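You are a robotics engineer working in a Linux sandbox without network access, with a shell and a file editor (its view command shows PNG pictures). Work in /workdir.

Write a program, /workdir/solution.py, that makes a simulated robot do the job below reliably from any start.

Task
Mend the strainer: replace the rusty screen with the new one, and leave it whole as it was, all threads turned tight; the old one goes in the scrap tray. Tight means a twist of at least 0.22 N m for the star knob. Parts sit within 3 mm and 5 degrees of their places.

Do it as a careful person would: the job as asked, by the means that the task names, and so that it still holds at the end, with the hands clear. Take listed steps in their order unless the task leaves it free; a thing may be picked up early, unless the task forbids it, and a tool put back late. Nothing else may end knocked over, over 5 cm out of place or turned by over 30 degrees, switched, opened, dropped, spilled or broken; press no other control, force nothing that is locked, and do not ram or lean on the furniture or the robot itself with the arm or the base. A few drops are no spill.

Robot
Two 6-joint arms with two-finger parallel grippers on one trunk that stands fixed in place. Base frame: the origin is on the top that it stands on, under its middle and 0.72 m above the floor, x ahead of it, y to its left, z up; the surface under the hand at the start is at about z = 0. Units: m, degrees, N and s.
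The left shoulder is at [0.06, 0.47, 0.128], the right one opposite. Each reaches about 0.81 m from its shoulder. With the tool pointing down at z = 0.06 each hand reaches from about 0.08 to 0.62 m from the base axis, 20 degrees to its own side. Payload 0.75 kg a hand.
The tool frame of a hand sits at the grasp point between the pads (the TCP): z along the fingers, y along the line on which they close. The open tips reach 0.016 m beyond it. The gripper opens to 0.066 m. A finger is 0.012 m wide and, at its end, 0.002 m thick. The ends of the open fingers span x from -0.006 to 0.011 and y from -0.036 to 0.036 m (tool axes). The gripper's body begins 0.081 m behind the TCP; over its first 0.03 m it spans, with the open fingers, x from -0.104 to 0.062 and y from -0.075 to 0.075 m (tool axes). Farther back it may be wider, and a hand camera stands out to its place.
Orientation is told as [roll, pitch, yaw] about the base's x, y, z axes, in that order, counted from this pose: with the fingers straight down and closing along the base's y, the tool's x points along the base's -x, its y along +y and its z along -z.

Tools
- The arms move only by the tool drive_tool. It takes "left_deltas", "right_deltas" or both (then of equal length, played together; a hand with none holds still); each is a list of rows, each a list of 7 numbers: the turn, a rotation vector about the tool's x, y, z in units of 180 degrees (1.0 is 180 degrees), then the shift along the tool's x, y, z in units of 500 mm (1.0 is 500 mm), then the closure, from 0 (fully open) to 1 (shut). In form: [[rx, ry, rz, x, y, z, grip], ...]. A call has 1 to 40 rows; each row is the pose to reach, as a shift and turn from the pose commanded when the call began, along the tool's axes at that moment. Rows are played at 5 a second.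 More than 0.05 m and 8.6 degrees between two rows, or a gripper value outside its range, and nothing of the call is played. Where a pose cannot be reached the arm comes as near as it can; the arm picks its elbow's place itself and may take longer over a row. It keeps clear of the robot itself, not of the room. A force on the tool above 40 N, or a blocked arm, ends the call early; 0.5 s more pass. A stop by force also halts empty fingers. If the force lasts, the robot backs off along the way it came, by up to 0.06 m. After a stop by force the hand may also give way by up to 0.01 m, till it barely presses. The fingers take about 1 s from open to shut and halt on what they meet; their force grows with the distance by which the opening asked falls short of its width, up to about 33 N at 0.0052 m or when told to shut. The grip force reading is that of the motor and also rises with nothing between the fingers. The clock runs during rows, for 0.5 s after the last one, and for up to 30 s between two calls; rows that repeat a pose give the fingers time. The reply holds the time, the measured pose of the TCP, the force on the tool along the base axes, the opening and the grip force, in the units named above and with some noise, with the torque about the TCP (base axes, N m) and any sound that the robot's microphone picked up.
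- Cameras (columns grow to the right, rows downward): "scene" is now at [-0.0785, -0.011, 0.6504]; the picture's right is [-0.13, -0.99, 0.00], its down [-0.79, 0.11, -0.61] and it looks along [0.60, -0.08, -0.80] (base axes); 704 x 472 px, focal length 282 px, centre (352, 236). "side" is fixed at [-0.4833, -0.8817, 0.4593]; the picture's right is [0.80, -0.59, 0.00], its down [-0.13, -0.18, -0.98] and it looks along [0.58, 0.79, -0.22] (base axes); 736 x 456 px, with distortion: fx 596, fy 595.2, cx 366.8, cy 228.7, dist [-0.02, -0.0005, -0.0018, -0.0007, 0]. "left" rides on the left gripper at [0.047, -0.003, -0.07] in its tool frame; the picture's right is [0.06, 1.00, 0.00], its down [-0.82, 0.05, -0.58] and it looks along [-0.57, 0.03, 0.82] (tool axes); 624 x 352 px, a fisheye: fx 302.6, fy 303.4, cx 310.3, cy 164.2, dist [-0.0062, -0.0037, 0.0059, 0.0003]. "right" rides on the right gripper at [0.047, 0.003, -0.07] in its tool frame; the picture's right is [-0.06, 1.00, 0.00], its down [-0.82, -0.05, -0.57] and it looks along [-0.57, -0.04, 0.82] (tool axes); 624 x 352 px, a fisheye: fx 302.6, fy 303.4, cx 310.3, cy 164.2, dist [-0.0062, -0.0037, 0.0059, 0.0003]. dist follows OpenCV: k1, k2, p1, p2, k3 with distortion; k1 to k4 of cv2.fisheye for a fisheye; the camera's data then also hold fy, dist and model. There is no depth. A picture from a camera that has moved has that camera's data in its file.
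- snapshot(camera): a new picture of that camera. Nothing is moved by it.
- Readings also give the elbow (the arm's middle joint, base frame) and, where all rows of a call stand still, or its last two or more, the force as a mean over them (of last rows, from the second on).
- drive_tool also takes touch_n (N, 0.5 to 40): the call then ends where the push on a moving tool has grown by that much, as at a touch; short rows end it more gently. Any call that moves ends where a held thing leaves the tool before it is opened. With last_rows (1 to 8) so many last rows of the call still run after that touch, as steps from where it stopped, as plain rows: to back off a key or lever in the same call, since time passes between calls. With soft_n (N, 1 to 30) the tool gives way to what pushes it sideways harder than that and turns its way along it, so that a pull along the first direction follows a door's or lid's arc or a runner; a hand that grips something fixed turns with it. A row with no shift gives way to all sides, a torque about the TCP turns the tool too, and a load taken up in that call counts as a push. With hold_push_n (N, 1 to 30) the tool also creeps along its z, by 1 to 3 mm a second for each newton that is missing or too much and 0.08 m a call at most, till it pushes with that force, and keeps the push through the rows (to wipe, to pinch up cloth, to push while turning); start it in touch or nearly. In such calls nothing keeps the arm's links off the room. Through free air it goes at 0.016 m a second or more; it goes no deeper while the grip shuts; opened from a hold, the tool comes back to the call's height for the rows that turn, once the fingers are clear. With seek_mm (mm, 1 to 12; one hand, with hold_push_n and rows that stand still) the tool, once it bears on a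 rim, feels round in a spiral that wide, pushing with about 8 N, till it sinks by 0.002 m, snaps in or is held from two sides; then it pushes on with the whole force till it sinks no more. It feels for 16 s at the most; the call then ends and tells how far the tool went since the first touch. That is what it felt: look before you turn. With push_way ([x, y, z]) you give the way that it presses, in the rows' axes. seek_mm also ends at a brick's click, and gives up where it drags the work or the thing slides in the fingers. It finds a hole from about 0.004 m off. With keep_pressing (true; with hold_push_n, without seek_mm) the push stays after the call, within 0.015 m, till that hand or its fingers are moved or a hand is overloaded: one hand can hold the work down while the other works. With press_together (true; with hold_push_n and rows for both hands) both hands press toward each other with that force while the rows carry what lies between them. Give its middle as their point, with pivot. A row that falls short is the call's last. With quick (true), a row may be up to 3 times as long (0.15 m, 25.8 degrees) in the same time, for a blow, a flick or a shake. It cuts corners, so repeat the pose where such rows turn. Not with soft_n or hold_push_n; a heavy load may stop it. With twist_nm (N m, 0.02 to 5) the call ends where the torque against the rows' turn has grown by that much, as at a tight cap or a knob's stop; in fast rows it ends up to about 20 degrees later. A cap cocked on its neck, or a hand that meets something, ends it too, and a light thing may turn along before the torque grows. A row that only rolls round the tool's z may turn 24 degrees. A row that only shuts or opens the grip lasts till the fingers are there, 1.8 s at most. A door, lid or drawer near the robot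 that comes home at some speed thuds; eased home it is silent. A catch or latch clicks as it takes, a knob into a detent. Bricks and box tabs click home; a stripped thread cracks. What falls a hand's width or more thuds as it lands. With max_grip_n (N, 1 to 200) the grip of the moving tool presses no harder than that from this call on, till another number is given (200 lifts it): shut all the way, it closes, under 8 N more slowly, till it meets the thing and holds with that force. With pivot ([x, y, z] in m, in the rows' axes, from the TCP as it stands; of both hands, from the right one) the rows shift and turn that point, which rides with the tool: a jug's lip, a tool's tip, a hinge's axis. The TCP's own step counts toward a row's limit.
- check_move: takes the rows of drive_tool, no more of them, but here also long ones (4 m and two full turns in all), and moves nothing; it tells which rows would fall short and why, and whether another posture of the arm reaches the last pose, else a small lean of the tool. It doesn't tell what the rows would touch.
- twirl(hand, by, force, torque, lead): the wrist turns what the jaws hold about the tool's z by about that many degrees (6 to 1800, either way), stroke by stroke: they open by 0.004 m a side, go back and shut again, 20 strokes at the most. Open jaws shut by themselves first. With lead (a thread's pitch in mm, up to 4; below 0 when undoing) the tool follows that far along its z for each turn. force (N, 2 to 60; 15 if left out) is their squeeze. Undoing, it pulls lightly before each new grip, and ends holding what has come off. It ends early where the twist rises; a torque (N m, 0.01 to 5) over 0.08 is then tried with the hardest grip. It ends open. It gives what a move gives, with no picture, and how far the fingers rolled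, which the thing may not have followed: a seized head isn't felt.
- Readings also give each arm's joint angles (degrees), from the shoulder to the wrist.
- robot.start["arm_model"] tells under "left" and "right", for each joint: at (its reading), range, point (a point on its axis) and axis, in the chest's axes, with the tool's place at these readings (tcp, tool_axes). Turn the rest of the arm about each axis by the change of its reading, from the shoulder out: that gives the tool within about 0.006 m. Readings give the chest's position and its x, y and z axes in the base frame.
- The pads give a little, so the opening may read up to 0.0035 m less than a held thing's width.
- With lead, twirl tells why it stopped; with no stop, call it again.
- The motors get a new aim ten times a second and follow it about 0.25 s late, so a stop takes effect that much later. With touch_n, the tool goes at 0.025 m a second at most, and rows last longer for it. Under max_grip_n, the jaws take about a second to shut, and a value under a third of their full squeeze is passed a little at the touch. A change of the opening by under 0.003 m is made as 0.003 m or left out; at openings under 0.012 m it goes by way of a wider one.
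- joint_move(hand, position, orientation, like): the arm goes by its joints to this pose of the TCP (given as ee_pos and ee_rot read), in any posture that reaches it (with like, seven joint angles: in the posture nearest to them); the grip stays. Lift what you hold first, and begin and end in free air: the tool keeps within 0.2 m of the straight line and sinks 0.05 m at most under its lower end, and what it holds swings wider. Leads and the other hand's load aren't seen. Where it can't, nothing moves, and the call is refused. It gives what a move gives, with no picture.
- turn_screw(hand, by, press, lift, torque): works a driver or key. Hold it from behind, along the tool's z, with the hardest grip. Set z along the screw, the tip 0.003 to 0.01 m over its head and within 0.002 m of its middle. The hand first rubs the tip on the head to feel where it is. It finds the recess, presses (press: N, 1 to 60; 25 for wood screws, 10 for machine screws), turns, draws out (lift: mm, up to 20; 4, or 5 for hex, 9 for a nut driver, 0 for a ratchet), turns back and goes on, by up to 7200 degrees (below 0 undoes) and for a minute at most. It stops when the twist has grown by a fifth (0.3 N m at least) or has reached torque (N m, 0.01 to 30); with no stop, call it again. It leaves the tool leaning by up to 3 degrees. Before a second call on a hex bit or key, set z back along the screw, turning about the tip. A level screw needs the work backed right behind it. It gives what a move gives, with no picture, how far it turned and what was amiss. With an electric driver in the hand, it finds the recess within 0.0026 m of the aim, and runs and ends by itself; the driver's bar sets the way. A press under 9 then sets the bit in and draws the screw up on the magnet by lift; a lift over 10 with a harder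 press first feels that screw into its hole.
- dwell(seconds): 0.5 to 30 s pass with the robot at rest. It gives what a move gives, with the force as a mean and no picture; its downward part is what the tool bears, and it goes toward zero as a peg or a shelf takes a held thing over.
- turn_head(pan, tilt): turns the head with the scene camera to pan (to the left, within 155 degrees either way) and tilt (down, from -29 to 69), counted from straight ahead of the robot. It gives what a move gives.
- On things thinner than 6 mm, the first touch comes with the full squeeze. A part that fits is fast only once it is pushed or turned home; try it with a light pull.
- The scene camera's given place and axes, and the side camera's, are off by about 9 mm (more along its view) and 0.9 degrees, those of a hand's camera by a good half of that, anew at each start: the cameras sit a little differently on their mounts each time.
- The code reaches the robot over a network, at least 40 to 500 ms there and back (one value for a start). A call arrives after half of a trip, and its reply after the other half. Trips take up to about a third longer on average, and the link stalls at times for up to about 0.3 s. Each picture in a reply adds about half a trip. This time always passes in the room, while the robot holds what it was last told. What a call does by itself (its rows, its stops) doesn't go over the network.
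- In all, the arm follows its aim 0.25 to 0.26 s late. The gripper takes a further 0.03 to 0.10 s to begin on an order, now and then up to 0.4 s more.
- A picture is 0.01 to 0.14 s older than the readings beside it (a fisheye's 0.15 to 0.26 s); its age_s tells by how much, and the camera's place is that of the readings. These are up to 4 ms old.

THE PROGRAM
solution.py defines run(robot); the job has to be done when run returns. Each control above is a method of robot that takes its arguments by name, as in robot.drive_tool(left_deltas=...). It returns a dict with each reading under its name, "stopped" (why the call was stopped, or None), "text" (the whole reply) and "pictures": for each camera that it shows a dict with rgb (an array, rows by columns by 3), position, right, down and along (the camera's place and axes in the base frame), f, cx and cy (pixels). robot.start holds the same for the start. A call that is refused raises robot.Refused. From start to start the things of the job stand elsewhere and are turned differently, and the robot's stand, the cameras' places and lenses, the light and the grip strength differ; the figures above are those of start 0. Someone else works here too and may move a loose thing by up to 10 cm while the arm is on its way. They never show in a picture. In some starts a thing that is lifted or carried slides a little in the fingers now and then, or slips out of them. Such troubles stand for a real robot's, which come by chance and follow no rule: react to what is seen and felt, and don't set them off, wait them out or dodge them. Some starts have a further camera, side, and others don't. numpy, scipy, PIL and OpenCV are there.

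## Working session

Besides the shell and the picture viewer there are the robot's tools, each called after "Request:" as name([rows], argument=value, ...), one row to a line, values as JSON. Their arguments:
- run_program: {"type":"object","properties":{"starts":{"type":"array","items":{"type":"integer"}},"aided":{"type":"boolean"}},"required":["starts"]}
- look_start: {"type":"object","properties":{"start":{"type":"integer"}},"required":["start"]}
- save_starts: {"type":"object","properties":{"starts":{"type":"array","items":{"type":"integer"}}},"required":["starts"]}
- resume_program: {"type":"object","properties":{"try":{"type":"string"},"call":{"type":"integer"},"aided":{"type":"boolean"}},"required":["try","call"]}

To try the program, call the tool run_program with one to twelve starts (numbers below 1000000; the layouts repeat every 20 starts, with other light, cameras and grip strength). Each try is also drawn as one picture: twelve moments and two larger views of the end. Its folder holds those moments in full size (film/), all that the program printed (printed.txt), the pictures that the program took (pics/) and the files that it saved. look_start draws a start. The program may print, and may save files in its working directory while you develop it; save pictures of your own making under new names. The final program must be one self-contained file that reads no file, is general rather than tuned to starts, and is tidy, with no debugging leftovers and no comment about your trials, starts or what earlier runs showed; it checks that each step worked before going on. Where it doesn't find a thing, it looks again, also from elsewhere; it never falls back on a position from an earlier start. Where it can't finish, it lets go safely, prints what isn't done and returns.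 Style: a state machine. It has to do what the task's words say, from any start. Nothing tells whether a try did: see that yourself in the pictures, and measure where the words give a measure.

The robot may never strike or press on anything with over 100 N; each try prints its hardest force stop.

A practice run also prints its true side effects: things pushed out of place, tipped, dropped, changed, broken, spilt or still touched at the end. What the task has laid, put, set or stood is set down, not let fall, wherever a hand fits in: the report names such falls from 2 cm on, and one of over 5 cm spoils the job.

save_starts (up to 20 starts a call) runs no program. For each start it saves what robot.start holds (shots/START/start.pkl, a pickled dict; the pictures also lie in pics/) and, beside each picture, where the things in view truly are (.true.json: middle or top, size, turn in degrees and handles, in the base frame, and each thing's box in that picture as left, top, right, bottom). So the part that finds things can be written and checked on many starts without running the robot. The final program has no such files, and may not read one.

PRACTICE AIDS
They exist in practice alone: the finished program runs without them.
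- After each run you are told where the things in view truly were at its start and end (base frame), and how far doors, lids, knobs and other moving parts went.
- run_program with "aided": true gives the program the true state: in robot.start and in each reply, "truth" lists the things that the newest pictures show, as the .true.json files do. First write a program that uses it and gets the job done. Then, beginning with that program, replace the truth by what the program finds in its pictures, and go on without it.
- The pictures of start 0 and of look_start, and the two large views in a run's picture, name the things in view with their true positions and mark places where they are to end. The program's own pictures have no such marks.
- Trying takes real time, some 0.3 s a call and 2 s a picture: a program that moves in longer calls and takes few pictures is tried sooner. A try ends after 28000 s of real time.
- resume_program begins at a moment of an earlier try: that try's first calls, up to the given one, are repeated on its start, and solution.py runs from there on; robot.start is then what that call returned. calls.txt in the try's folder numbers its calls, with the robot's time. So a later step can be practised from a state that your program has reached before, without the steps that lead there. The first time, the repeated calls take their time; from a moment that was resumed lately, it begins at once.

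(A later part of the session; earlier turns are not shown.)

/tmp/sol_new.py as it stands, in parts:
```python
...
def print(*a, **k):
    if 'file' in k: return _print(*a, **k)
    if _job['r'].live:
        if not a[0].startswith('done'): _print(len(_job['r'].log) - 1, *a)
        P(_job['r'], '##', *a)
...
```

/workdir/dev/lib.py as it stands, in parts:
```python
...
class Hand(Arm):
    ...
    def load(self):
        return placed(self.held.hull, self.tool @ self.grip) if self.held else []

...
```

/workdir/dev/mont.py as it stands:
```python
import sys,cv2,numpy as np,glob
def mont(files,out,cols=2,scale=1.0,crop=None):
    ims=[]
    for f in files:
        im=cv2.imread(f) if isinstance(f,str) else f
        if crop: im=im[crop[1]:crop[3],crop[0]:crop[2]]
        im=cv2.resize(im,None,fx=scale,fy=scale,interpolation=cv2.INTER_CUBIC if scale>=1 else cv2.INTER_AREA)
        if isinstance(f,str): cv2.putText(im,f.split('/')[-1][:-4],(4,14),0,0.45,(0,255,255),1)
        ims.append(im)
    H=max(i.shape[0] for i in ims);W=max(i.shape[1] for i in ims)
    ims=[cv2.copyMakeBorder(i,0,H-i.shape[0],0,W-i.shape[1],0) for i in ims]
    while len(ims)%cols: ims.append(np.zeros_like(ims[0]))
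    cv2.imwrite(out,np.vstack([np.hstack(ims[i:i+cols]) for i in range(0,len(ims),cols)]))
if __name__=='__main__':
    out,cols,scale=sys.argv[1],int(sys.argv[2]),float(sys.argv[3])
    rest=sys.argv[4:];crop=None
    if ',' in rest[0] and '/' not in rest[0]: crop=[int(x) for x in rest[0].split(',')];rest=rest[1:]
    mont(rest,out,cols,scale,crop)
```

```bash
cd /workdir; cat src/e_arm.py; cat dev/hook.py dev/trace.py dev/rep.py dev/calls.py dev/t30.py dev/off.py
```

```text
# ---------------------------------------------------------------- the arms

OPEN_WIDTH = 0.066
JOINTS = [0, 1, 3, 4, 5, 6]
DEAD_BAND = np.radians([0.14, 1.1, 0.3, 0.08, 0.2, 0.15])
RUN_UP = np.radians([0.2, 0.6, 0.6, 0.3, 0.5, 0.3])


class Trouble(Exception):
    """A step has not worked."""


def camera_pose(picture):
    return from_axes([picture["right"], picture["down"], picture["along"]], picture["position"])


class Chain:
    """The kinematics of one arm, as its readings tell them."""

    def __init__(self, start, side):
        model, chest = start["arm_model"][side], from_axes(start["chest axes"], start["chest position"])
        self.zero, self.limits = (np.radians(np.array(model[key])[JOINTS]) for key in ("at", "range"))
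        axes = np.array(model["axis"])[JOINTS] @ chest[:3, :3].T
        self.axes, self.pivots = axes / norm(axes, axis=1, keepdims=True), apply(chest, model["point"])[JOINTS]
        self.home = chest @ from_axes(model["tool_axes"], model["tcp"])

    def forward(self, joints):
        """The tool's pose, and the place and axis of each joint."""
        where, pivots, axes = EYE, np.zeros((6, 3)), np.zeros((6, 3))
        for i, rotation in enumerate(Rotation.from_rotvec(self.axes * (joints - self.zero)[:, None]).as_matrix()):
            pivots[i], axes[i] = apply(where, self.pivots[i]), where[:3, :3] @ self.axes[i]
            where = where @ pose(rotation, self.pivots[i] - rotation @ self.pivots[i])
        return where @ self.home, pivots, axes

    def allows(self, joints):
        return ((joints > self.limits[:, 0] + 0.03) & (joints < self.limits[:, 1] - 0.03)).all()

    def inverse(self, target, joints):
        """The joints that reach a pose, starting from the given ones, or None."""
        for _ in range(30):
            where, pivots, axes = self.forward(joints)
            error = np.r_[target[:3, 3] - where[:3, 3],
                          Rotation.from_matrix(target[:3, :3] @ where[:3, :3].T).as_rotvec()]
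            if np.abs(error).max() < 1e-5:
                return joints
            slopes = np.vstack([np.cross(axes, where[:3, 3] - pivots).T, axes.T])
            step = np.linalg.solve(slopes.T @ slopes + 1e-6 * np.eye(6), slopes.T @ error)
            joints = joints + step * min(1.0, 0.4 / np.abs(step).max())
        return None


class Arm:
    """One arm, moved in the strainer's frame.

    Its true pose differs from its readings by joint offsets, the place of its base and the mount of its
    camera. These are fitted to every picture that it takes of the strainer.
    """

    SPREAD = np.r_[np.radians([1, 1, 1.5, 3, 3, 3]), sigmas([0.2, 0.2, 2], [15, 15, 4]), sigmas(0.5, 6)]

    def __init__(self, robot, side):
        self.robot, self.side, self.chain = robot, side, Chain(robot.start, side)
        self.base_guess, self.errors, self.nudge, self.sightings = EYE, np.zeros(18), EYE, []
        self.closure, self.mount_fit = 0.0, None
        self.finger_pictures = [robot.start["pictures"][side]["rgb"].max(2)]
        self.read(robot.start)
        self.command, self.sag = self.read_pose, np.zeros(6)
        self.told_mount = inv(self.read_pose) @ camera_pose(robot.start["pictures"][side])

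    def read(self, reply):
        self.reply, self.width = reply, reply[f"{self.side}_width"]
        self.force, self.twist = reply[f"{self.side}_ft_force"], reply[f"{self.side}_torque"][2]
        rotation = Rotation.from_euler("xyz", reply[f"{self.side}_ee_rot"], degrees=True).as_matrix()
        self.read_pose = pose(rotation @ POINTING_DOWN, reply[f"{self.side}_ee_pos"])
        self.joints = np.radians(np.array(reply[f"{self.side}_joint angles"])[JOINTS])
        self.take_pose(self.read_pose)
        return reply

    def take_pose(self, read_pose):
        joints = self.chain.inverse(read_pose, self.joints)
        self.joints = self.joints if joints is None else joints

    # -- calibration

    def base(self, errors):
        return self.base_guess @ from_vector(errors[6:12])

    def model_tool(self, joints, errors):
        return self.base(errors) @ self.chain.forward(joints + errors[:6])[0]

    def model_mount(self, errors):
        return self.told_mount @ from_vector(errors[12:])

    @property
    def tool(self):
        return self.nudge @ self.model_tool(self.joints, self.errors)

    @property
    def mount(self):
        return self.model_mount(self.errors)

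    def joints_for(self, target, seed):
        joints = self.chain.inverse(inv(self.nudge @ self.base(self.errors)) @ target, seed + self.errors[:6])
        return None if joints is None else joints - self.errors[:6]

    def posture(self, target):
        """The joints for a pose anywhere in reach, with the elbow still a little bent, or None."""
        joints = self.joints_for(target, self.joints)
        if joints is None:
            return None
        joints[5] = wrap(joints[5], 2 * np.pi)
        return joints if self.chain.allows(joints) and joints[2] > np.radians(20) else None

    def calibrate(self):
        def whitener(fit, noise):
            covariance = inv(fit.information + 1e-3 * np.eye(6)) * 4 + np.diag(noise ** 2)
            return np.linalg.cholesky(inv(covariance)).T

        seen = [(joints, inv(fit.where), whitener(fit, sigmas(0.05, 0.25))) for joints, fit in self.sightings[-24:]]
        mounted = whitener(self.mount_fit, sigmas(0.02, 0.05))

        def misfit(step):
            errors = self.errors + step
            mount = self.model_mount(errors)
            return np.concatenate([errors / self.SPREAD, mounted @ to_vector(inv(self.mount_fit.where) @ mount)] + [
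                white @ to_vector(back @ self.model_tool(joints, errors) @ mount) for joints, back, white in seen])

        for _ in range(3 if len(seen) < 4 else 1):
            residuals, slopes = jacobian(misfit, 18)
            self.errors = self.errors - np.linalg.lstsq(slopes, residuals, rcond=None)[0]

    def picture(self):
        picture = self.robot.snapshot(camera=self.side)["pictures"][self.side]
        self.take_pose(camera_pose(picture) @ inv(self.told_mount))
        if len(self.finger_pictures) < 5 and abs(self.width - OPEN_WIDTH) < MM:
            self.finger_pictures.append(picture["rgb"].max(2))
            brightest = np.dstack([np.max(self.finger_pictures, axis=0)] * 3)
            self.mount_fit = fit_mount(View({**picture, "rgb": brightest}, EYE), self.width, self.told_mount)
            self.calibrate()
        view = View(picture, self.tool @ self.mount)
        view.block_fingers(self.tool, self.width)
        return view

    def sight(self, view, target, scene):
        """Correct the arm's pose by the strainer in a view. False where too little of it is seen."""
        expected = view.camera
        if len(self.sightings) < 2:
            aim_roughly(view, target + scene, [0, 0, 0.04], 64)
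            fit = fit_camera(view, target, scene, sigmas(4, 15), (16, 12, 12, 8, 8, 6, 4, 3, 2, 2), expected)
        else:
            fit = fit_camera(view, target, scene, sigmas(1, 3), (8, 5, 3, 2, 2))
        if fit.agreeing < 30 or fit.share < 0.6:
            view.camera = expected
            return False
        self.sightings.append((self.joints, fit))
        self.calibrate()
        modelled = self.model_tool(self.joints, self.errors) @ self.mount
        stiffness = np.diag(1 / sigmas(0.15, 0.6) ** 2)
        step = np.linalg.solve(fit.information + stiffness, fit.information @ to_vector(inv(modelled) @ fit.where))
        view.camera = modelled @ from_vector(step)
        self.nudge = view.camera @ inv(modelled)
        return True

    # -- motion

    def plan(self, targets, stride):
        """The joints along straight lines through the targets."""
        path, here = [self.joints], self.tool
        for target in targets:
            change = to_vector(inv(here) @ target)
            count = int(np.ceil(max(norm(change[3:]) / stride, np.degrees(norm(change[:3])) / 7, 1e-6)))
            for i in range(1, count + 1):
                joints = self.joints_for(between(here, target, i / count), path[-1])
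                if joints is None or not self.chain.allows(joints):
                    raise Trouble(f"the {self.side} arm cannot reach")
                path.append(joints)
            here = target
        return path[1:]

    def drive(self, poses, **options):
        """Command these poses in turn, given as the readings tell them."""
        rows, previous = [], self.command
        for wanted in poses:
            change = to_vector(inv(previous) @ wanted)
            rolls = norm(np.delete(change, 2)) < 1e-6
            count = int(max(norm(change[3:]) / 0.045, np.degrees(norm(change[:3])) / (23 if rolls else 8.3))) + 1
            rows += [between(previous, wanted, i / count) for i in range(1, count + 1)]
            previous = wanted
        for first in range(0, len(rows), 40):
            deltas = [[*map(float, to_vector(inv(self.command) @ row) / np.repeat([np.pi, 0.5], 3)), self.closure]
                      for row in rows[first:first + 40]]
            self.read(self.robot.drive_tool(**{f"{self.side}_deltas": deltas}, **options))
            if self.reply["stopped"]:
                self.command = self.read_pose
                return False
            self.command = rows[first:first + 40][-1]
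        return True

    @property
    def commanded(self):
        return self.chain.inverse(self.command, self.joints)

    def play(self, path, **options):
        return self.drive([self.chain.forward(joints)[0] for joints in path], **options)

    def follow(self, path, **options):
        """Run through joint positions, leading each joint by its friction."""
        rows, previous = [], self.joints
        lead = np.clip((self.commanded - self.joints - self.sag) / DEAD_BAND, -1, 1)
        for joints in path:
            lead = np.clip(lead + (joints - previous) / np.radians(0.06), -1, 1)
            rows.append(joints + self.sag + lead * DEAD_BAND)
            previous = joints
        return self.play(rows + rows[-1:], **options)

    def travel(self, path):
        """Run through free air, and learn how far each joint hangs off its command."""
        if not self.follow(path):
            raise Trouble(f"the {self.side} arm was stopped: {self.reply['stopped']}")
        self.sag += 0.5 * np.clip(path[-1] - self.joints, -DEAD_BAND - 0.005, DEAD_BAND + 0.005)

    def move(self, *targets, stride=0.03):
        self.travel(self.plan(targets, stride))

    def off(self, target, point=EYE):
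        """How far a point that rides with the tool is from where the target pose has it."""
        return (self.tool @ point - target @ point)[:3, 3]

    def settle(self, target, within, point=EYE, tries=12):
        """Come to rest on a pose in free air. Every joint backs off and arrives from the same side each time."""
        goal = self.joints_for(target, self.joints)
        way = np.where(self.joints_for(raised(target, -MM), goal) - goal < -2e-4, -1.0, 1.0)
        aim, back = goal + self.sag + way * DEAD_BAND, way * (2 * DEAD_BAND + RUN_UP)
        ease = way * DEAD_BAND * [1, 0, 0, 1, 0, 1]
        for attempt in range(tries):
            if not self.play([aim - share * back for share in (1, 1, 0.3, 0.15, 0.05, 0, 0)] + [aim - ease]):
                raise Trouble(f"the {self.side} arm was stopped: {self.reply['stopped']}")
            off = self.off(target, point)
            if norm(off[:2]) < within * (1 + attempt / tries) and abs(off[2]) < 2 * MM:
                break
            aim = aim + (goal - self.joints) * (0.9 if attempt < 2 else 0.5)
        self.sag = aim - goal - way * DEAD_BAND
        return attempt

    def nudge_by(self, steps, **options):
        """Shift and turn the command along the tool's own axes."""
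        return self.drive([self.command @ step for step in steps], **options)

    def set_opening(self, width):
        """Open or shut the fingers, and wait until they are there or squeeze something."""
        self.closure = float(np.clip(1 - width / OPEN_WIDTH, 0, 1))
        for _ in range(4):
            before = self.width
            self.nudge_by([EYE] * (2 if width else 4))
            squeezing = self.reply[f"{self.side}_gripper_force"] > 20 or abs(self.width - before) < 0.3 * MM
            if abs(self.width - width) < 2 * MM or (width == 0 and squeezing):
                return
        if abs(self.width - width) > 8 * MM:
            raise Trouble(f"the {self.side} fingers do not open")


# ---- dev hook
import pickle
np.set_printoptions(precision=2, suppress=True, linewidth=200)
class Logged:
    def __init__(s, robot, replay=None, upto=0):
        s._r = robot; s.Refused = robot.Refused
        s.old = pickle.load(open(f'/workdir/runs/{replay}/log.pkl', 'rb'))[:upto + 1] if replay else [('start', {}, robot.start)]
        s.start = s.old[0][2]; s.log = s.old[:1]
    @property
    def live(s): return len(s.log) >= len(s.old)
    def __getattr__(s, name):
        def f(**kw):
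            if not s.live:
                e = s.old[len(s.log)]; assert e[0] == name, (len(s.log), e[0], name)
                s.log.append(e); return e[2]
            out = getattr(s._r, name)(**kw); s.log.append((name, kw, out)); return out
        return f
    def save(s): pickle.dump(s.log, open('log.pkl', 'wb'))
def show(a, tag='', more=''):
    if not a.robot.live: return
    l = a.reply; h = a.side; T = a.tool
    print(len(a.robot.log) - 1, tag, (T[:3, 3] * 1000).round(1), 'tilt', np.degrees(T[:2, 2]).round(1), 'yaw', round(heading(T), 1), 'F', l[h + '_ft_force'], 'Tz', l[h + '_torque'][2], 'w', l[h + '_width'], l['stopped'] or '', extra(l), more)
def extra(reply):
    skip = ('left_', 'right_', 'chest', 'head', 'clock', 'left j', 'right j', 'stopped')
    return ' | '.join(x for x in reply['text'].split('\n') if not x.startswith(skip))
def truth(reply, name):
    return [t for t in reply.get('truth', {}).get('things', []) if t['name'] == name] if isinstance(reply.get('truth'), dict) else [t for t in reply.get('truth', []) if t['name'] == name]
def tr(reply, name): return [(t['centre'], t['yaw'], t['tilt']) for t in truth(reply, name) if 'centre' in t]
def roll(a, yaw, step=20, **kw):
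    d = heading(a.tool) - yaw
    d = d if abs(d) > 1e-3 else 1e-3
    n = int(np.ceil(abs(d) / step))
    return a.nudge_by([turn('z', d * (i + 1) / n) for i in range(n)], **kw)
# ---- dev trace
import time, traceback
_job = {}
def _truth_of(h, part):
    names = {'cover': 'strainer cover'}.get(part.name, 'star knob' if 'knob' in part.name else part.name)
    for e in h.robot.log[::-1][:3]:
        t = [x for x in truth(e[2], names) if 'centre' in x] if 'truth' in e[2] else []
        if t and 'c' in _job: return [((np.array(x['centre']) - _job['c']) * 1000).round().astype(int).tolist() + [x['yaw'], x['tilt']] for x in t]
def P(r, *a):
    if r.live: print(len(r.log) - 1, 't%d' % _job.get('clock', 0), *a, file=_job['f'], flush=True)
def wrap_m(cls, name, fn):
    old = getattr(cls, name); static = isinstance(cls.__dict__[name], staticmethod)
    def g(*a, **k):
        out = old(*a, **k); fn(out, *a, **k); return out
    setattr(cls, name, staticmethod(g) if static else g)
def mm(x): return None if x is None else (np.asarray(x) * 1000).round(1)
def pz(w): return None if w is None else f'{mm(w[:3, 3])} h{heading(w):.1f} l{lean(w):.1f}'
def _read(out, s, reply): _job['clock'] = reply.get('clock', 0)
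wrap_m(Arm, 'read', _read)
wrap_m(Arm, 'settle', lambda o, s, t, w, p=EYE, **k: P(s.robot, 'settle', o, mm(s.off(t, p))))
wrap_m(Hand, 'go', lambda o, s, *a, **k: P(s.robot, s.side, 'go', pz(o), 'off', mm(s.off(o)), 'w', s.width))
wrap_m(Hand, 'sink', lambda o, s, t, *a: P(s.robot, 'sink', mm(s.off(t)), 'F', s.reply[s.side + '_ft_force']))
wrap_m(Hand, 'lift', lambda o, s, p: P(s.robot, 'lift', p.name, 'grip', pz(s.grip), 'w', s.width))
wrap_m(Hand, 'regauge', lambda o, s: P(s.robot, 'regauge', o, pz(s.grip), 'part', pz(s.tool @ s.grip), _truth_of(s, s.held)))
wrap_m(Hand, 'lower_into', lambda o, s, seat, e: P(s.robot, 'in seat', mm((s.tool @ s.grip - seat)[:3, 3]), 'F', s.reply[s.side + '_ft_force'], _truth_of(s, s.held)))
wrap_m(Hand, 'sweep', lambda o, s, p: P(s.robot, 'sweep', np.round(o)))
wrap_m(Hand, 'tug', lambda o, s: P(s.robot, 'tug', o, pz(s.tool)))
wrap_m(Arm, 'nudge_by', lambda o, s, st, **k: ('twist_nm' in k or len(st) == 3) and P(s.robot, 'twist', s.twist, 'yaw %.1f' % heading(s.tool), mm(s.tool[:3, 3]), s.force, (s.reply['stopped'] or '')[:80], _truth_of(s, _job['job'].bench.knobs[0])))
wrap_m(Bench, 'spot', lambda o, s, v, t, *a, **k: P(_job['r'], 'spot', t.name, pz(o), _job.get('score')))
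wrap_m(Bench, 'confirm', lambda o, s, v, t, e, *a, **k: P(_job['r'], 'confirm', t.name, pz(o), _job.get('score'), _job.get('fit'), _truth_of(_job['job'].hand, t)))
wrap_m(Arm, 'sight', lambda o, s, *a: P(s.robot, 'sight', o, _job.get('fit'), 'nudge', mm((s.nudge @ s.tool - s.tool)[:3, 3])))
wrap_m(Job, '__init__', lambda o, s, r: _job.update(job=s))
_search, _fit_pose, _run = search, fit_pose, run
def search(*a):
    o = _search(*a); _job['score'] = round(float(o[0]), 2); return o
def fit_pose(*a):
    o = _fit_pose(*a); _job['fit'] = (o.agreeing, round(o.share, 2)); return o
_print = print
def print(*a, **k):
    if 'file' in k: return _print(*a, **k)
    if _job['r'].live:
        if not a[0].startswith('done'): _print(len(_job['r'].log) - 1, *a)
        P(_job['r'], '##', *a)
REPLAY = (None, 0)
def run(robot):
    r = _job['r'] = Logged(robot, *REPLAY); _job['f'] = open('trace.txt', 'w'); t0 = time.time()
    t = truth(r.start, 'strainer cover')
    if t: _job['c'] = np.array(t[0]['centre']) * [1, 1, 0]
    try: _run(r)
    except Exception: _print(traceback.format_exc()[-900:])
    finally:
        r.save(); _print('calls', len(r.log), 'clock', _job.get('clock'), 'real %d' % (time.time() - t0), 'cpu %d' % time.process_time())
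"""Replay a run's log through solution.py (built with dev/trace.py) up to a call; gives the job."""
import sys, os, pickle, importlib.util
sys.path.insert(0, '/workdir/dev')
class End(BaseException): pass
def replay(run, upto, verbose=False):
    spec = importlib.util.spec_from_file_location('sol', '/workdir/solution.py'); m = importlib.util.module_from_spec(spec); spec.loader.exec_module(m)
    class R:
        Refused = ValueError
        def __getattr__(s, name):
            def f(**kw): raise End()
            return f
    m.REPLAY = (run, upto); m.Logged.save = lambda s: None
    if verbose: m.P = lambda r, *a: len(r.log) > verbose and print(len(r.log) - 1, *a)
    os.chdir('/tmp')
    try: m.run(R())
    except End: pass
    os.chdir('/workdir')
    return m, m._job['job']
import sys,pickle,numpy as np
log=pickle.load(open(f'/workdir/runs/{sys.argv[1]}/log.pkl','rb'))
for i in range(int(sys.argv[2]),min(len(log),int(sys.argv[3])+1)):
    n,kw,o=log[i]
    if n!='drive_tool': print(i,n,kw); continue
    s='left' if 'left_deltas' in kw else 'right'; r=np.array(kw[s+'_deltas'])
    T=[(t['name'][:5],t['centre'],t['yaw'],t['tilt']) for t in o.get('truth',[]) if len(sys.argv)>4 and sys.argv[4] in t['name'] and 'centre' in t]
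    print(i,s[0],len(r),'rot',(r[-1,:3]*180).round(1),'d',(r[-1,3:6]*500).round(1),'pos',(np.array(o[s+'_ee_pos'])*1000).round(1),o[s+'_ee_rot'],'F',o[s+'_ft_force'],'Tz',o[s+'_torque'][2],'w',o[s+'_width'],o[s+'_gripper_force'],(o['stopped'] or '')[:70],*T)
import sys,traceback; sys.path.insert(0,'/workdir/dev')
import rep, importlib.util
src=open('/workdir/solution.py').read()
run,upto=sys.argv[1],int(sys.argv[2])
import builtins
old=importlib.util.module_from_spec
def patched(spec):
    m=old(spec); ex=spec.loader.exec_module
    def e(m):
        ex(m)
        def init(s,*a):
            Exception.__init__(s,*a); print(len(m._job['r'].log)-1,a,[f'{f.name}:{f.lineno}' for f in traceback.extract_stack()[-7:-1]])
        m.Trouble.__init__=init
    spec.loader.exec_module=e; return m
importlib.util.module_from_spec=patched
m,job=rep.replay(run,upto)
import sys; sys.path.insert(0,'/workdir/dev')
from lib import *
from mont import mont
def views(run, centre=None, extra=lambda i: []):
    log=pickle.load(open(f'/workdir/runs/{run}/log.pkl','rb'))
    c=centre or truth(log[0][2],'strainer cover')[0]['centre']
    class R:
        start=log[0][2]; cur=None
        def snapshot(s,camera): return s.cur
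    r=R(); arms={s:Arm(r,s,shift(-c[0],-c[1])) for s in ('left','right')}; out={}
    for i,(name,kw,o) in enumerate(log):
        if name=='snapshot':
            if kw['camera'] not in arms: continue
            a=arms[kw['camera']]; r.cur=o; v=a.look(); ok=a.sight(v,placed(BODY),extra(i))
            v.tool=a.tool; v.width=a.width; v.ok=ok; v.truth=o.get('truth'); out[i]=v
        elif i:
            for a in arms.values(): a.read(o)
    return out
def draw(v,scene,scale=3,crop=None,hidden=False,dots=[]):
    im=cv2.resize(v.rgb[...,::-1],None,fx=scale,fy=scale,interpolation=cv2.INTER_CUBIC); eye=v.camera[:3,3]
    if scene:
        p,_=edge_samples(scene,eye); d=norm(p-eye,axis=1)
        if not hidden: p=p[cast(scene,eye,(p-eye)/d[:,None])[0]>d-MM]
        for u in v.project(p): cv2.circle(im,tuple(((u+.5)*scale-.5).round().astype(int).tolist()),1,(0,255,0),-1)
    for u in dots: cv2.circle(im,tuple(((u+.5)*scale-.5).round().astype(int).tolist()),1,(255,0,255),-1)
    return im if crop is None else im[crop[1]*scale:crop[3]*scale,crop[0]*scale:crop[2]*scale]
```

```bash
cd /workdir; cat runs/020_start7/printed.txt | head -30; tail -50 runs/020_start7/trace.txt; python3 dev/calls.py 020_start7 118 140 knob; ls runs/020_start7 runs/020_start7/film
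```

```text
123 trouble: the left arm was stopped: stopped in row 8 (left hand): the held thing left the tool; the commanded pose is now the measured one
159 trouble: the left star knob cannot be made out
173 trouble: the left star knob cannot be made out
187 trouble: the left star knob cannot be made out
201 trouble: the left star knob cannot be made out
215 trouble: the left star knob cannot be made out
229 trouble: the left star knob cannot be made out
243 trouble: the left star knob cannot be made out
243 not done: unscrew the left star knob; lift off the clamp bar; lift off the cover; scrap the rusty screen; put in the new screen; put on the cover; put on the clamp bar; screw on the left star knob; screw on the right star knob; take the hands away
calls 247 clock 638.0 real 662 cpu 110
206 t532 spot left star knob [-104.4   52.4    0. ] h10.0 l0.0 0.48
208 t539 left go [-129.4   95.7  110.6] h-60.0 l180.0 off [-0.2 -0.3  2.7] w 0.0658
209 t539 sight True (68, 0.69) nudge [-0.   0.4  0.1]
209 t539 confirm left star knob None 0.43 (9, 0.26) None
209 t539 spot left star knob [-104.4   55.5    0. ] h10.0 l0.0 0.51
211 t546 left go [-104.4  105.5  110.6] h-90.0 l180.0 off [ 0.6 -1.3 -0.6] w 0.0658
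212 t546 sight True (103, 0.87) nudge [-0.3 -0.2 -0. ]
212 t546 confirm left star knob None 0.49 (8, 0.24) None
212 t546 spot left star knob [-101.3   54.     0. ] h10.0 l0.0 0.51
214 t556 left go [-151.3   54.   110.6] h-0.0 l180.0 off [-0.4  1.6 -2.9] w 0.0658
215 t556 sight True (91, 0.89) nudge [ 0.1 -0.1 -0.1]
215 t556 confirm left star knob None 0.4 (9, 0.26) None
215 t556 spot left star knob [-102.9   50.9    0. ] h10.0 l0.0 0.52
215 t556 ## trouble: the left star knob cannot be made out
219 t567 left go [-146.2   75.9  110.6] h-30.0 l180.0 off [ 0.5 -1.4 -0.1] w 0.0658
220 t567 sight True (128, 0.77) nudge [ 0.1  0.1 -0.2]
220 t567 confirm left star knob None 0.41 (8, 0.24) None
220 t567 spot left star knob [-102.9   52.5    0. ] h10.0 l0.0 0.47
222 t574 left go [-127.9   95.8  110.6] h-60.0 l180.0 off [ 0.2 -0.1  2.8] w 0.0658
223 t574 sight True (70, 0.72) nudge [ 0.4 -0.6 -0.1]
223 t574 confirm left star knob None 0.42 (7, 0.21) None
223 t574 spot left star knob [-102.9   52.5    0. ] h10.0 l0.0 0.5
225 t581 left go [-102.9  102.5  110.6] h-90.0 l180.0 off [-0.1 -0.6 -0.7] w 0.0658
226 t581 sight True (104, 0.85) nudge [-0.2 -0.1  0.1]
226 t581 confirm left star knob None 0.48 (7, 0.21) None
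226 t581 spot left star knob [-101.3   54.     0. ] h10.0 l0.0 0.52
228 t591 left go [-151.3   54.   110.6] h-0.0 l180.0 off [-0.8  1.8 -3. ] w 0.0658
229 t591 sight True (86, 0.84) nudge [ 0.1  0.2 -0.1]
229 t591 confirm left star knob None 0.42 (9, 0.26) None
229 t591 spot left star knob [-102.8   51.     0. ] h10.0 l0.0 0.52
229 t591 ## trouble: the left star knob cannot be made out
233 t602 left go [-146.1   76.   110.6] h-30.0 l180.0 off [-0.4 -2.2 -0.9] w 0.0658
234 t602 sight True (121, 0.73) nudge [-0.1 -0.   0.1]
234 t602 confirm left star knob None 0.4 (7, 0.21) None
234 t602 spot left star knob [-102.8   52.5    0. ] h10.0 l0.0 0.44
236 t609 left go [-127.8   95.8  110.6] h-60.0 l180.0 off [ 0.9 -1.3  2.4] w 0.0658
237 t609 sight True (72, 0.73) nudge [-0.1  0.3  0.2]
237 t609 confirm left star knob None 0.46 (8, 0.24) None
237 t609 spot left star knob [-102.8   54.     0. ] h10.0 l0.0 0.55
239 t616 left go [-102.8  104.   110.6] h-90.0 l180.0 off [-0.5 -0.7 -0.4] w 0.0658
240 t616 sight True (103, 0.87) nudge [-0.1 -0.1  0. ]
240 t616 confirm left star knob None 0.46 (8, 0.24) None
240 t616 spot left star knob [-101.3   54.     0. ] h10.0 l0.0 0.5
242 t626 left go [-151.3   54.   110.6] h-0.0 l180.0 off [ 0.3  1.7 -2.2] w 0.0658
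243 t626 sight True (89, 0.86) nudge [ 0.3  0.1 -0.3]
243 t626 confirm left star knob None 0.45 (8, 0.24) None
243 t626 spot left star knob [-102.8   51.     0. ] h10.0 l0.0 0.53
243 t626 ## trouble: the left star knob cannot be made out
243 t626 ## not done: unscrew the left star knob; lift off the clamp bar; lift off the cover; scrap the rusty screen; put in the new screen; put on the cover; put on the clamp bar; screw on the left star knob; screw on the right star knob; take the hands away
246 t638 left go [-13.4 256.7 330. ] h0.2 l180.0 off [-3.9  2.2  4.8] w 0.0658
118 l 4 rot [-0. -0. -0.] d [-0. -0.  0.] pos [202.6 158.1 139.6] [-0.5, 0.5, 150.1] F [0.1, 2.4, 1.0] Tz 0.01 w 0.031 32.9  ('star ', [0.2, 0.156, 0.126], -151.0, 0) ('star ', [0.3, 0.341, 0.012], 150.0, 0)
119 l 15 rot [ 0. -0. 60.] d [-0. -0.  0.] pos [202.5 158.2 140.3] [-0.7, -0.3, 89.3] F [2.0, -2.5, 1.0] Tz -0.02 w 0.031 33.4  ('star ', [0.2, 0.156, 0.126], 148.0, 1) ('star ', [0.3, 0.341, 0.012], 150.0, 0)
120 l 4 rot [0.5 1.  0.5] d [  0.8  -0.6 -15.3] pos [202.5 158.6 146.2] [-0.7, -0.4, 89.7] F [0.7, -0.4, -7.1] Tz -0.02 w 0.031 33.3  ('star ', [0.2, 0.156, 0.132], 149.0, 1) ('star ', [0.3, 0.341, 0.012], 150.0, 0)
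121 l 1 rot [-0.  0.  0.] d [ 0.  0. -3.] pos [202.5 157.9 148.5] [-0.7, -0.4, 89.7] F [0.0, 0.0, -7.3] Tz 0.03 w 0.031 33.2  ('star ', [0.2, 0.156, 0.135], 149.0, 1) ('star ', [0.3, 0.341, 0.012], 150.0, 0)
122 l 3 rot [-1.3 -2.8 -0.2] d [ 0.8 -0.9  6.8] pos [202.6 158.5 153.6] [-0.2, -1.5, 89.7] F [-3.2, 8.9, -4.2] Tz -0.04 w 0.031 33.6  ('star ', [0.2, 0.156, 0.14], 149.0, 1) ('star ', [0.3, 0.341, 0.012], 150.0, 0)
123 l 16 rot [ 0.1  1.  14. ] d [-143.4  -18.5  120.6] pos [220.  300.4 177.9] [-1.2, 0.3, 75.8] F [1.1, 0.7, 0.3] Tz 0.03 w 0.0 26.1 stopped in row 8 (left hand): the held thing left the tool; the comman
124 l 2 rot [0. 0. 0.] d [0. 0. 0.] pos [220.  300.4 177.9] [-1.2, 0.3, 75.7] F [-0.9, 0.0, 0.7] Tz -0.03 w 0.0499 0.1 
125 l 2 rot [-1.8 -0.8  0.1] d [ 2.3 -0.7 -1.7] pos [219.3 300.2 179.2] [0.4, -0.7, 75.7] F [-3.8, 5.5, -5.0] Tz -0.05 w 0.0499 0.1 
126 l 23 rot [ 1.6 -0.4 75.3] d [ -55.2   54.5 -154.2] pos [184.8 360.7 334.8] [-0.3, -0.6, 0.7] F [4.5, -5.0, 6.4] Tz 0.03 w 0.0499 0.1 
127 snapshot {'camera': 'scene'}
128 turn_head {'pan': -15, 'tilt': 56}
129 dwell {'seconds': 0.5}
130 snapshot {'camera': 'scene'}
131 r 23 rot [  0.8   1.1 -39.7] d [ 67.5 399.2 104.6] pos [127.8  34.8 225. ] [-1.6, 1.0, 40.0] F [-0.7, -5.8, -0.1] Tz 0.03 w 0.0661 0.0 
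132 snapshot {'camera': 'right'}
133 r 16 rot [  1.4  -3.4 -58.6] d [ -33.5 -104.7  -18.5] pos [221.9 -17.7 230. ] [-1.9, 0.9, 98.5] F [4.4, 16.6, 6.1] Tz -0.05 w 0.0661 0.2 
134 snapshot {'camera': 'right'}
135 r 11 rot [-0.  -0.8 19.9] d [-56.8  31.9  44.2] pos [182.7  33.  182.1] [-2.2, -0.3, 78.9] F [4.9, 20.2, 5.3] Tz 0.01 w 0.0661 0.0 
136 snapshot {'camera': 'right'}
137 r 8 rot [-0.2  1.6 20. ] d [-11.   23.2  13.4] pos [164.3  43.3 184.2] [-1.6, -0.9, 58.8] F [-3.1, -17.2, -6.0] Tz 0.0 w 0.0661 0.0 
138 snapshot {'camera': 'right'}
139 r 17 rot [ -1.2  -1.9 -30.3] d [185.7  33.3 -79.3] pos [ 36.  -93.3 253.5] [-1.7, -1.1, 88.5] F [0.0, 11.1, 4.9] Tz -0.01 w 0.0661 0.2 
140 snapshot {'camera': 'right'}
runs/020_start7:
calls.txt
film
film.png
log.pkl
pics
printed.txt
solution.py
trace.txt

runs/020_start7/film:
00_0s.png
01_18s.png
02_54s.png
03_82s.png
04_124s.png
05_156s.png
06_219s.png
07_278s.png
08_358s.png
09_447s.png
10_591s.png
11_638s.png
```

```bash
cd /workdir; python3 - <<'E'
import pickle
log=pickle.load(open('runs/020_start7/log.pkl','rb'))
for i in (123,124,125,126,127,130,209,243):
    o=log[i][2]
    print(i,log[i][0],[t for t in o.get('truth',[]) if 'knob' in t['name']], [l for l in o['text'].split('\n') if 'sound' in l.lower() or 'thud' in l.lower()])
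print(log[123][2]['text'])
E
grep -n "##" runs/020_start7/trace.txt | head -3; sed -n '/^123 /,/^160 /p' runs/020_start7/trace.txt | cut -c1-170; ls runs/020_start7/pics | head -40
```

```text
123 drive_tool [] ['heard: thud']
124 drive_tool [] []
125 drive_tool [] []
126 drive_tool [] []
127 snapshot [] []
130 snapshot [] []
209 snapshot [] []
243 snapshot [] []
clock: 323.7
left_ee_pos: [0.22, 0.3004, 0.1779]
left_ee_rot: [-1.2, 0.3, 75.8]
left_ft_force: [1.1, 0.7, 0.3]
left_torque: [0.04, 0.11, 0.03]
left_width: 0.0
left_gripper_force: 26.1
left_joint angles: [47.0, -23.8, 0.0, 123.2, -0.4, 79.5, 122.8]
left_elbow: [0.0138, 0.5191, 0.427]
right_ee_pos: [0.1954, -0.3634, 0.3316]
right_ee_rot: [0.0, -0.7, 0.2]
right_ft_force: [0.2, 0.5, 0.5]
right_torque: [0.0, -0.01, -0.01]
right_width: 0.0661
right_gripper_force: 0.1
right_joint angles: [38.7, -31.5, 0.0, 98.7, -0.4, 112.3, 38.2]
right_elbow: [-0.023, -0.536, 0.415]
left joints allow a turn about the tool's z of: [290.0, -50.0]
chest position: [0.0001, 0.0001, 0.1281]
chest axes: [[1.0, 0.0, 0.0], [0.0, 1.0, 0.0], [0.0, 0.0, 1.0]]
head pan, tilt: [5.0, 61.9]
heard: thud
stopped in row 8 (left hand): the held thing left the tool; the commanded pose is now the measured one
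4:8 t6 ## done: look over the bench
25:75 t189 ## done: unscrew the right star knob
35:123 t323 ## trouble: the left arm was stopped: stopped in row 8 (left hand): the held thing left the tool; the commanded pose is now the measured one
123 t323 ## trouble: the left arm was stopped: stopped in row 8 (left hand): the held thing left the tool; the commanded pose is now the measured one
126 t332 left go [-13.4 256.7 330. ] h0.2 l180.0 off [-2.3  1.6  4.8] w 0.0499
127 t332 spot left star knob None 0.34
130 t332 spot left star knob None 0.28
131 t345 right go [-83.4 -70.  240. ] h40.0 l180.0 off [ -1.    1.2 -15. ] w 0.0661
132 t345 sight True (146, 0.9) nudge [0.1 0.  0. ]
133 t350 right go [  21.6 -122.4  240. ] h100.0 l180.0 off [ 2.2  0.2 -7.2] w 0.0661
134 t350 sight True (168, 0.95) nudge [ 0.1  0.  -0.5]
135 t354 right go [-12.9 -73.2 190. ] h80.0 l180.0 off [-1.4 -0.2 -5.8] w 0.0661
136 t354 sight True (142, 0.89) nudge [-0.2 -0.1 -0.1]
137 t358 right go [-34.5 -59.7 190. ] h60.0 l180.0 off [ 1.3 -3.5 -3.8] w 0.0661
138 t358 sight True (124, 0.83) nudge [ 0.  -0.   0.2]
139 t363 right go [-160. -200.  250.] h90.0 l180.0 off [-1.1 -1.3  3.6] w 0.0661
140 t363 sight True (109, 0.87) nudge [ 0.1 -0.3  0.1]
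140 t363 spot left star knob None 0.21
141 t368 right go [ -20.  -194.6  250. ] h60.0 l180.0 off [ 0.1  0.5 -0.2] w 0.0661
142 t368 sight True (134, 0.89) nudge [ 0.2  0.5 -0.8]
142 t368 spot left star knob None 0.18
143 t373 right go [ 125.4 -180.   250. ] h30.0 l180.0 off [ 0.9 -2.1  0.5] w 0.0661
144 t373 sight True (86, 0.93) nudge [ 0.1  0.1 -0.2]
144 t373 spot left star knob None 0.15
145 t380 right go [ -10.7 -463.3  330. ] h0.2 l180.0 off [-4.5 -1.7  3.9] w 0.0661
146 t384 left go [-180.    34.6  250. ] h-60.0 l180.0 off [-1.3 -1.6 -1.6] w 0.0499
147 t384 sight True (161, 0.95) nudge [ 0.5 -0.3 -0.8]
147 t384 spot left star knob [-104.5   50.7    0. ] h10.0 l0.0 0.6
149 t392 left go [-129.5   94.   110.6] h-60.0 l180.0 off [-2.2  1.7 -1.6] w 0.0658
150 t392 sight True (66, 0.68) nudge [ 0.4 -0.1 -0.3]
150 t392 confirm left star knob None 0.42 (7, 0.21) None
150 t392 spot left star knob [-104.5   55.3    0. ] h10.0 l0.0 0.5
152 t399 left go [-147.8   80.3  110.6] h-30.0 l180.0 off [ 0.5  1.2 -1.4] w 0.0658
153 t399 sight True (125, 0.74) nudge [ 0.5 -0.2 -0.3]
153 t399 confirm left star knob None 0.42 (7, 0.21) None
153 t399 spot left star knob [-104.5   55.3    0. ] h10.0 l0.0 0.47
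155 t407 left go [-104.5  105.3  110.6] h-90.0 l180.0 off [ 0.6 -1.   2.1] w 0.0658
156 t407 sight True (104, 0.86) nudge [ 0.3 -0.4 -0.3]
156 t407 confirm left star knob None 0.47 (7, 0.21) None
156 t407 spot left star knob [-101.4   53.8    0. ] h10.0 l0.0 0.51
158 t417 left go [-151.4   53.8  110.6] h-0.0 l180.0 off [ 0.3  0.8 -2.9] w 0.0658
159 t417 sight True (86, 0.85) nudge [ 0.4 -0.4 -0.3]
159 t417 confirm left star knob None 0.4 (7, 0.21) None
159 t417 spot left star knob [-102.9   50.7    0. ] h10.0 l0.0 0.54
159 t417 ## trouble: the left star knob cannot be made out
163 t428 left go [-146.2   75.7  110.6] h-30.0 l180.0 off [ 0.5 -1.4  1.8] w 0.0658
164 t428 sight True (125, 0.75) nudge [ 0.2 -0.1 -0.2]
164 t428 confirm left star knob None 0.38 (8, 0.24) None
164 t428 spot left star knob [-102.9   52.3    0. ] h10.0 l0.0 0.47
166 t435 left go [-127.9   95.6  110.6] h-60.0 l180.0 off [ 0.5 -0.8  1.6] w 0.0658
167 t435 sight True (71, 0.71) nudge [ 0.4  0.2 -0.2]
167 t435 confirm left star knob None 0.46 (8, 0.24) None
167 t435 spot left star knob [-102.9   53.8    0. ] h10.0 l0.0 0.53
169 t442 left go [-102.9  103.8  110.6] h-90.0 l180.0 off [ 0.3 -0.3  1.6] w 0.0658
170 t442 sight True (108, 0.86) nudge [ 0.2 -0.1 -0.1]
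170 t442 confirm left star knob None 0.49 (8, 0.24) None
170 t442 spot left star knob [-101.4   53.8    0. ] h10.0 l0.0 0.52
172 t451 left go [-151.4   53.8  110.6] h-0.0 l180.0 off [-1.3  2.  -3.2] w 0.0658
173 t451 sight True (89, 0.87) nudge [ 0.3 -0.1 -0.2]
173 t451 confirm left star knob None 0.4 (7, 0.21) None
173 t451 spot left star knob [-102.9   52.3    0. ] h10.0 l0.0 0.51
173 t451 ## trouble: the left star knob cannot be made out
177 t462 left go [-146.2   77.3  110.6] h-30.0 l180.0 off [ 0.7  0.6 -0.3] w 0.0658
178 t462 sight True (130, 0.78) nudge [ 0.3  0.1 -0.1]
178 t462 confirm left star knob None 0.43 (8, 0.24) None
178 t462 spot left star knob [-102.9   53.8    0. ] h10.0 l0.0 0.51
180 t469 left go [-127.9   97.1  110.6] h-60.0 l180.0 off [-0.8 -0.8  2.3] w 0.0658
181 t469 sight True (69, 0.69) nudge [ 0.2  0.4 -0. ]
181 t469 confirm left star knob None 0.41 (8, 0.24) None
181 t469 spot left star knob [-102.9   53.8    0. ] h10.0 l0.0 0.51
183 t477 left go [-102.9  103.8  110.6] h-90.0 l180.0 off [-1.1 -1.1 -0.9] w 0.0658
184 t477 sight True (103, 0.85) nudge [-0.2 -0.4 -0.2]
184 t477 confirm left star knob None 0.44 (5, 0.15) None
184 t477 spot left star knob [-101.4   53.8    0. ] h10.0 l0.0 0.49
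186 t486 left go [-151.4   53.8  110.6] h-0.0 l180.0 off [ 1.   3.4 -2.6] w 0.0658
187 t486 sight True (91, 0.85) nudge [ 0.3  0.1 -0.3]
187 t486 confirm left star knob None 0.39 (6, 0.18) None
187 t486 spot left star knob [-102.9   50.8    0. ] h10.0 l0.0 0.51
187 t486 ## trouble: the left star knob cannot be made out
191 t497 left go [-146.2   75.8  110.6] h-30.0 l180.0 off [ 0.3 -2.   0.1] w 0.0658
192 t497 sight True (120, 0.73) nudge [ 0.2  0.1 -0.1]
192 t497 confirm left star knob None 0.39 (5, 0.15) None
192 t497 spot left star knob [-102.9   53.9    0. ] h10.0 l0.0 0.45
194 t504 left go [-127.9   97.2  110.6] h-60.0 l180.0 off [-0.8 -0.6  3. ] w 0.0658
195 t504 sight True (73, 0.74) nudge [ 0.2  0.1 -0.1]
195 t504 confirm left star knob None 0.39 (8, 0.24) None
195 t504 spot left star knob [-104.4   57.     0. ] h-0.0 l0.0 0.46
197 t512 left go [-104.4  107.   110.6] h-90.0 l180.0 off [ 1.  -1.2 -0.1] w 0.0658
198 t512 sight True (109, 0.89) nudge [-0.1 -0.3  0.1]
198 t512 confirm left star knob None 0.39 (8, 0.24) None
198 t512 spot left star knob [-101.4   53.9    0. ] h10.0 l0.0 0.48
200 t521 left go [-151.4   53.9  110.6] h-0.0 l180.0 off [-0.6  1.9 -3.8] w 0.0658
201 t521 sight True (88, 0.86) nudge [ 0.3 -0.1 -0.3]
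201 t521 confirm left star knob None 0.43 (6, 0.18) None
201 t521 spot left star knob [-104.4   52.4    0. ] h10.0 l0.0 0.53
201 t521 ## trouble: the left star knob cannot be made out
205 t532 left go [-147.7   77.4  110.6] h-30.0 l180.0 off [-0.  -0.7  0.7] w 0.0658
206 t532 sight True (126, 0.76) nudge [0.  0.1 0. ]
206 t532 confirm left star knob None 0.42 (8, 0.24) None
206 t532 spot left star knob [-104.4   52.4    0. ] h10.0 l0.0 0.48
208 t539 left go [-129.4   95.7  110.6] h-60.0 l180.0 off [-0.2 -0.3  2.7] w 0.0658
209 t539 sight True (68, 0.69) nudge [-0.   0.4  0.1]
209 t539 confirm left star knob None 0.43 (9, 0.26) None
209 t539 spot left star knob [-104.4   55.5    0. ] h10.0 l0.0 0.51
211 t546 left go [-104.4  105.5  110.6] h-90.0 l180.0 off [ 0.6 -1.3 -0.6] w 0.0658
212 t546 sight True (103, 0.87) nudge [-0.3 -0.2 -0. ]
212 t546 confirm left star knob None 0.49 (8, 0.24) None
212 t546 spot left star knob [-101.3   54.     0. ] h10.0 l0.0 0.51
214 t556 left go [-151.3   54.   110.6] h-0.0 l180.0 off [-0.4  1.6 -2.9] w 0.0658
215 t556 sight True (91, 0.89) nudge [ 0.1 -0.1 -0.1]
215 t556 confirm left star knob None 0.4 (9, 0.26) None
215 t556 spot left star knob [-102.9   50.9    0. ] h10.0 l0.0 0.52
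215 t556 ## trouble: the left star knob cannot be made out
219 t567 left go [-146.2   75.9  110.6] h-30.0 l180.0 off [ 0.5 -1.4 -0.1] w 0.0658
220 t567 sight True (128, 0.77) nudge [ 0.1  0.1 -0.2]
220 t567 confirm left star knob None 0.41 (8, 0.24) None
220 t567 spot left star knob [-102.9   52.5    0. ] h10.0 l0.0 0.47
222 t574 left go [-127.9   95.8  110.6] h-60.0 l180.0 off [ 0.2 -0.1  2.8] w 0.0658
223 t574 sight True (70, 0.72) nudge [ 0.4 -0.6 -0.1]
223 t574 confirm left star knob None 0.42 (7, 0.21) None
223 t574 spot left star knob [-102.9   52.5    0. ] h10.0 l0.0 0.5
225 t581 left go [-102.9  102.5  110.6] h-90.0 l180.0 off [-0.1 -0.6 -0.7] w 0.0658
226 t581 sight True (104, 0.85) nudge [-0.2 -0.1  0.1]
226 t581 confirm left star knob None 0.48 (7, 0.21) None
226 t581 spot left star knob [-101.3   54.     0. ] h10.0 l0.0 0.52
228 t591 left go [-151.3   54.   110.6] h-0.0 l180.0 off [-0.8  1.8 -3. ] w 0.0658
229 t591 sight True (86, 0.84) nudge [ 0.1  0.2 -0.1]
229 t591 confirm left star knob None 0.42 (9, 0.26) None
229 t591 spot left star knob [-102.8   51.     0. ] h10.0 l0.0 0.52
229 t591 ## trouble: the left star knob cannot be made out
233 t602 left go [-146.1   76.   110.6] h-30.0 l180.0 off [-0.4 -2.2 -0.9] w 0.0658
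234 t602 sight True (121, 0.73) nudge [-0.1 -0.   0.1]
234 t602 confirm left star knob None 0.4 (7, 0.21) None
234 t602 spot left star knob [-102.8   52.5    0. ] h10.0 l0.0 0.44
236 t609 left go [-127.8   95.8  110.6] h-60.0 l180.0 off [ 0.9 -1.3  2.4] w 0.0658
237 t609 sight True (72, 0.73) nudge [-0.1  0.3  0.2]
237 t609 confirm left star knob None 0.46 (8, 0.24) None
237 t609 spot left star knob [-102.8   54.     0. ] h10.0 l0.0 0.55
239 t616 left go [-102.8  104.   110.6] h-90.0 l180.0 off [-0.5 -0.7 -0.4] w 0.0658
240 t616 sight True (103, 0.87) nudge [-0.1 -0.1  0. ]
240 t616 confirm left star knob None 0.46 (8, 0.24) None
240 t616 spot left star knob [-101.3   54.     0. ] h10.0 l0.0 0.5
242 t626 left go [-151.3   54.   110.6] h-0.0 l180.0 off [ 0.3  1.7 -2.2] w 0.0658
243 t626 sight True (89, 0.86) nudge [ 0.3  0.1 -0.3]
243 t626 confirm left star knob None 0.45 (8, 0.24) None
243 t626 spot left star knob [-102.8   51.     0. ] h10.0 l0.0 0.53
243 t626 ## trouble: the left star knob cannot be made out
243 t626 ## not done: unscrew the left star knob; lift off the clamp bar; lift off the cover; scrap the rusty screen; put in the new screen; put on the cover; put on the 
246 t638 left go [-13.4 256.7 330. ] h0.2 l180.0 off [-3.9  2.2  4.8] w 0.0658
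000_left.json
000_left.png
000_right.json
000_right.png
000_scene.json
000_scene.png
000_side.json
000_side.png
006_scene.json
006_scene.png
007_scene.json
007_scene.png
008_scene.json
008_scene.png
009_scene.json
009_scene.png
012_left.json
012_left.png
014_left.json
014_left.png
018_left.json
018_left.png
020_left.json
020_left.png
024_left.json
024_left.png
028_left.json
028_left.png
098_left.json
098_left.png
102_left.json
102_left.png
107_left.json
107_left.png
160_scene.json
160_scene.png
163_scene.json
163_scene.png
165_right.json
165_right.png
```

View /workdir/runs/020_start7/film/11_638s.png

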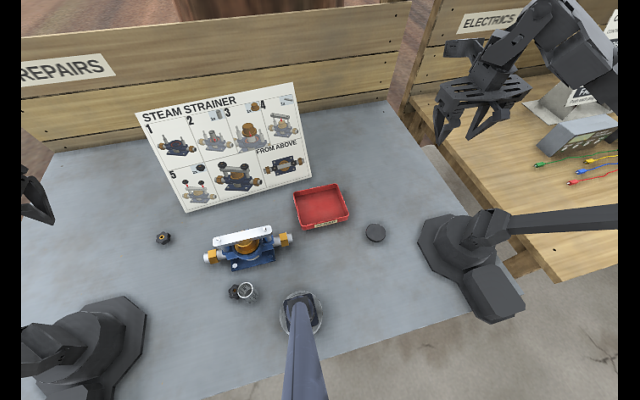

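```bash
cd /workdir; ls runs/020_start7/pics/*left.png | sed -n '10,18p'; python3 dev/mont.py view/a.png 2 1.3 $(ls runs/020_start7/pics/*left.png | sed -n '11,14p'); cat runs/020_start7/calls.txt | sed -n '120,126p'
```

```text
runs/020_start7/pics/107_left.png
runs/020_start7/pics/182_left.png
runs/020_start7/pics/185_left.png
runs/020_start7/pics/188_left.png
runs/020_start7/pics/192_left.png
runs/020_start7/pics/195_left.png
runs/020_start7/pics/201_left.png
runs/020_start7/pics/204_left.png
runs/020_start7/pics/207_left.png
120 318.0 s drive_tool
121 319.1 s drive_tool
122 320.5 s drive_tool
123 323.7 s drive_tool
124 325.7 s drive_tool
125 326.9 s drive_tool
126 332.4 s drive_tool
```

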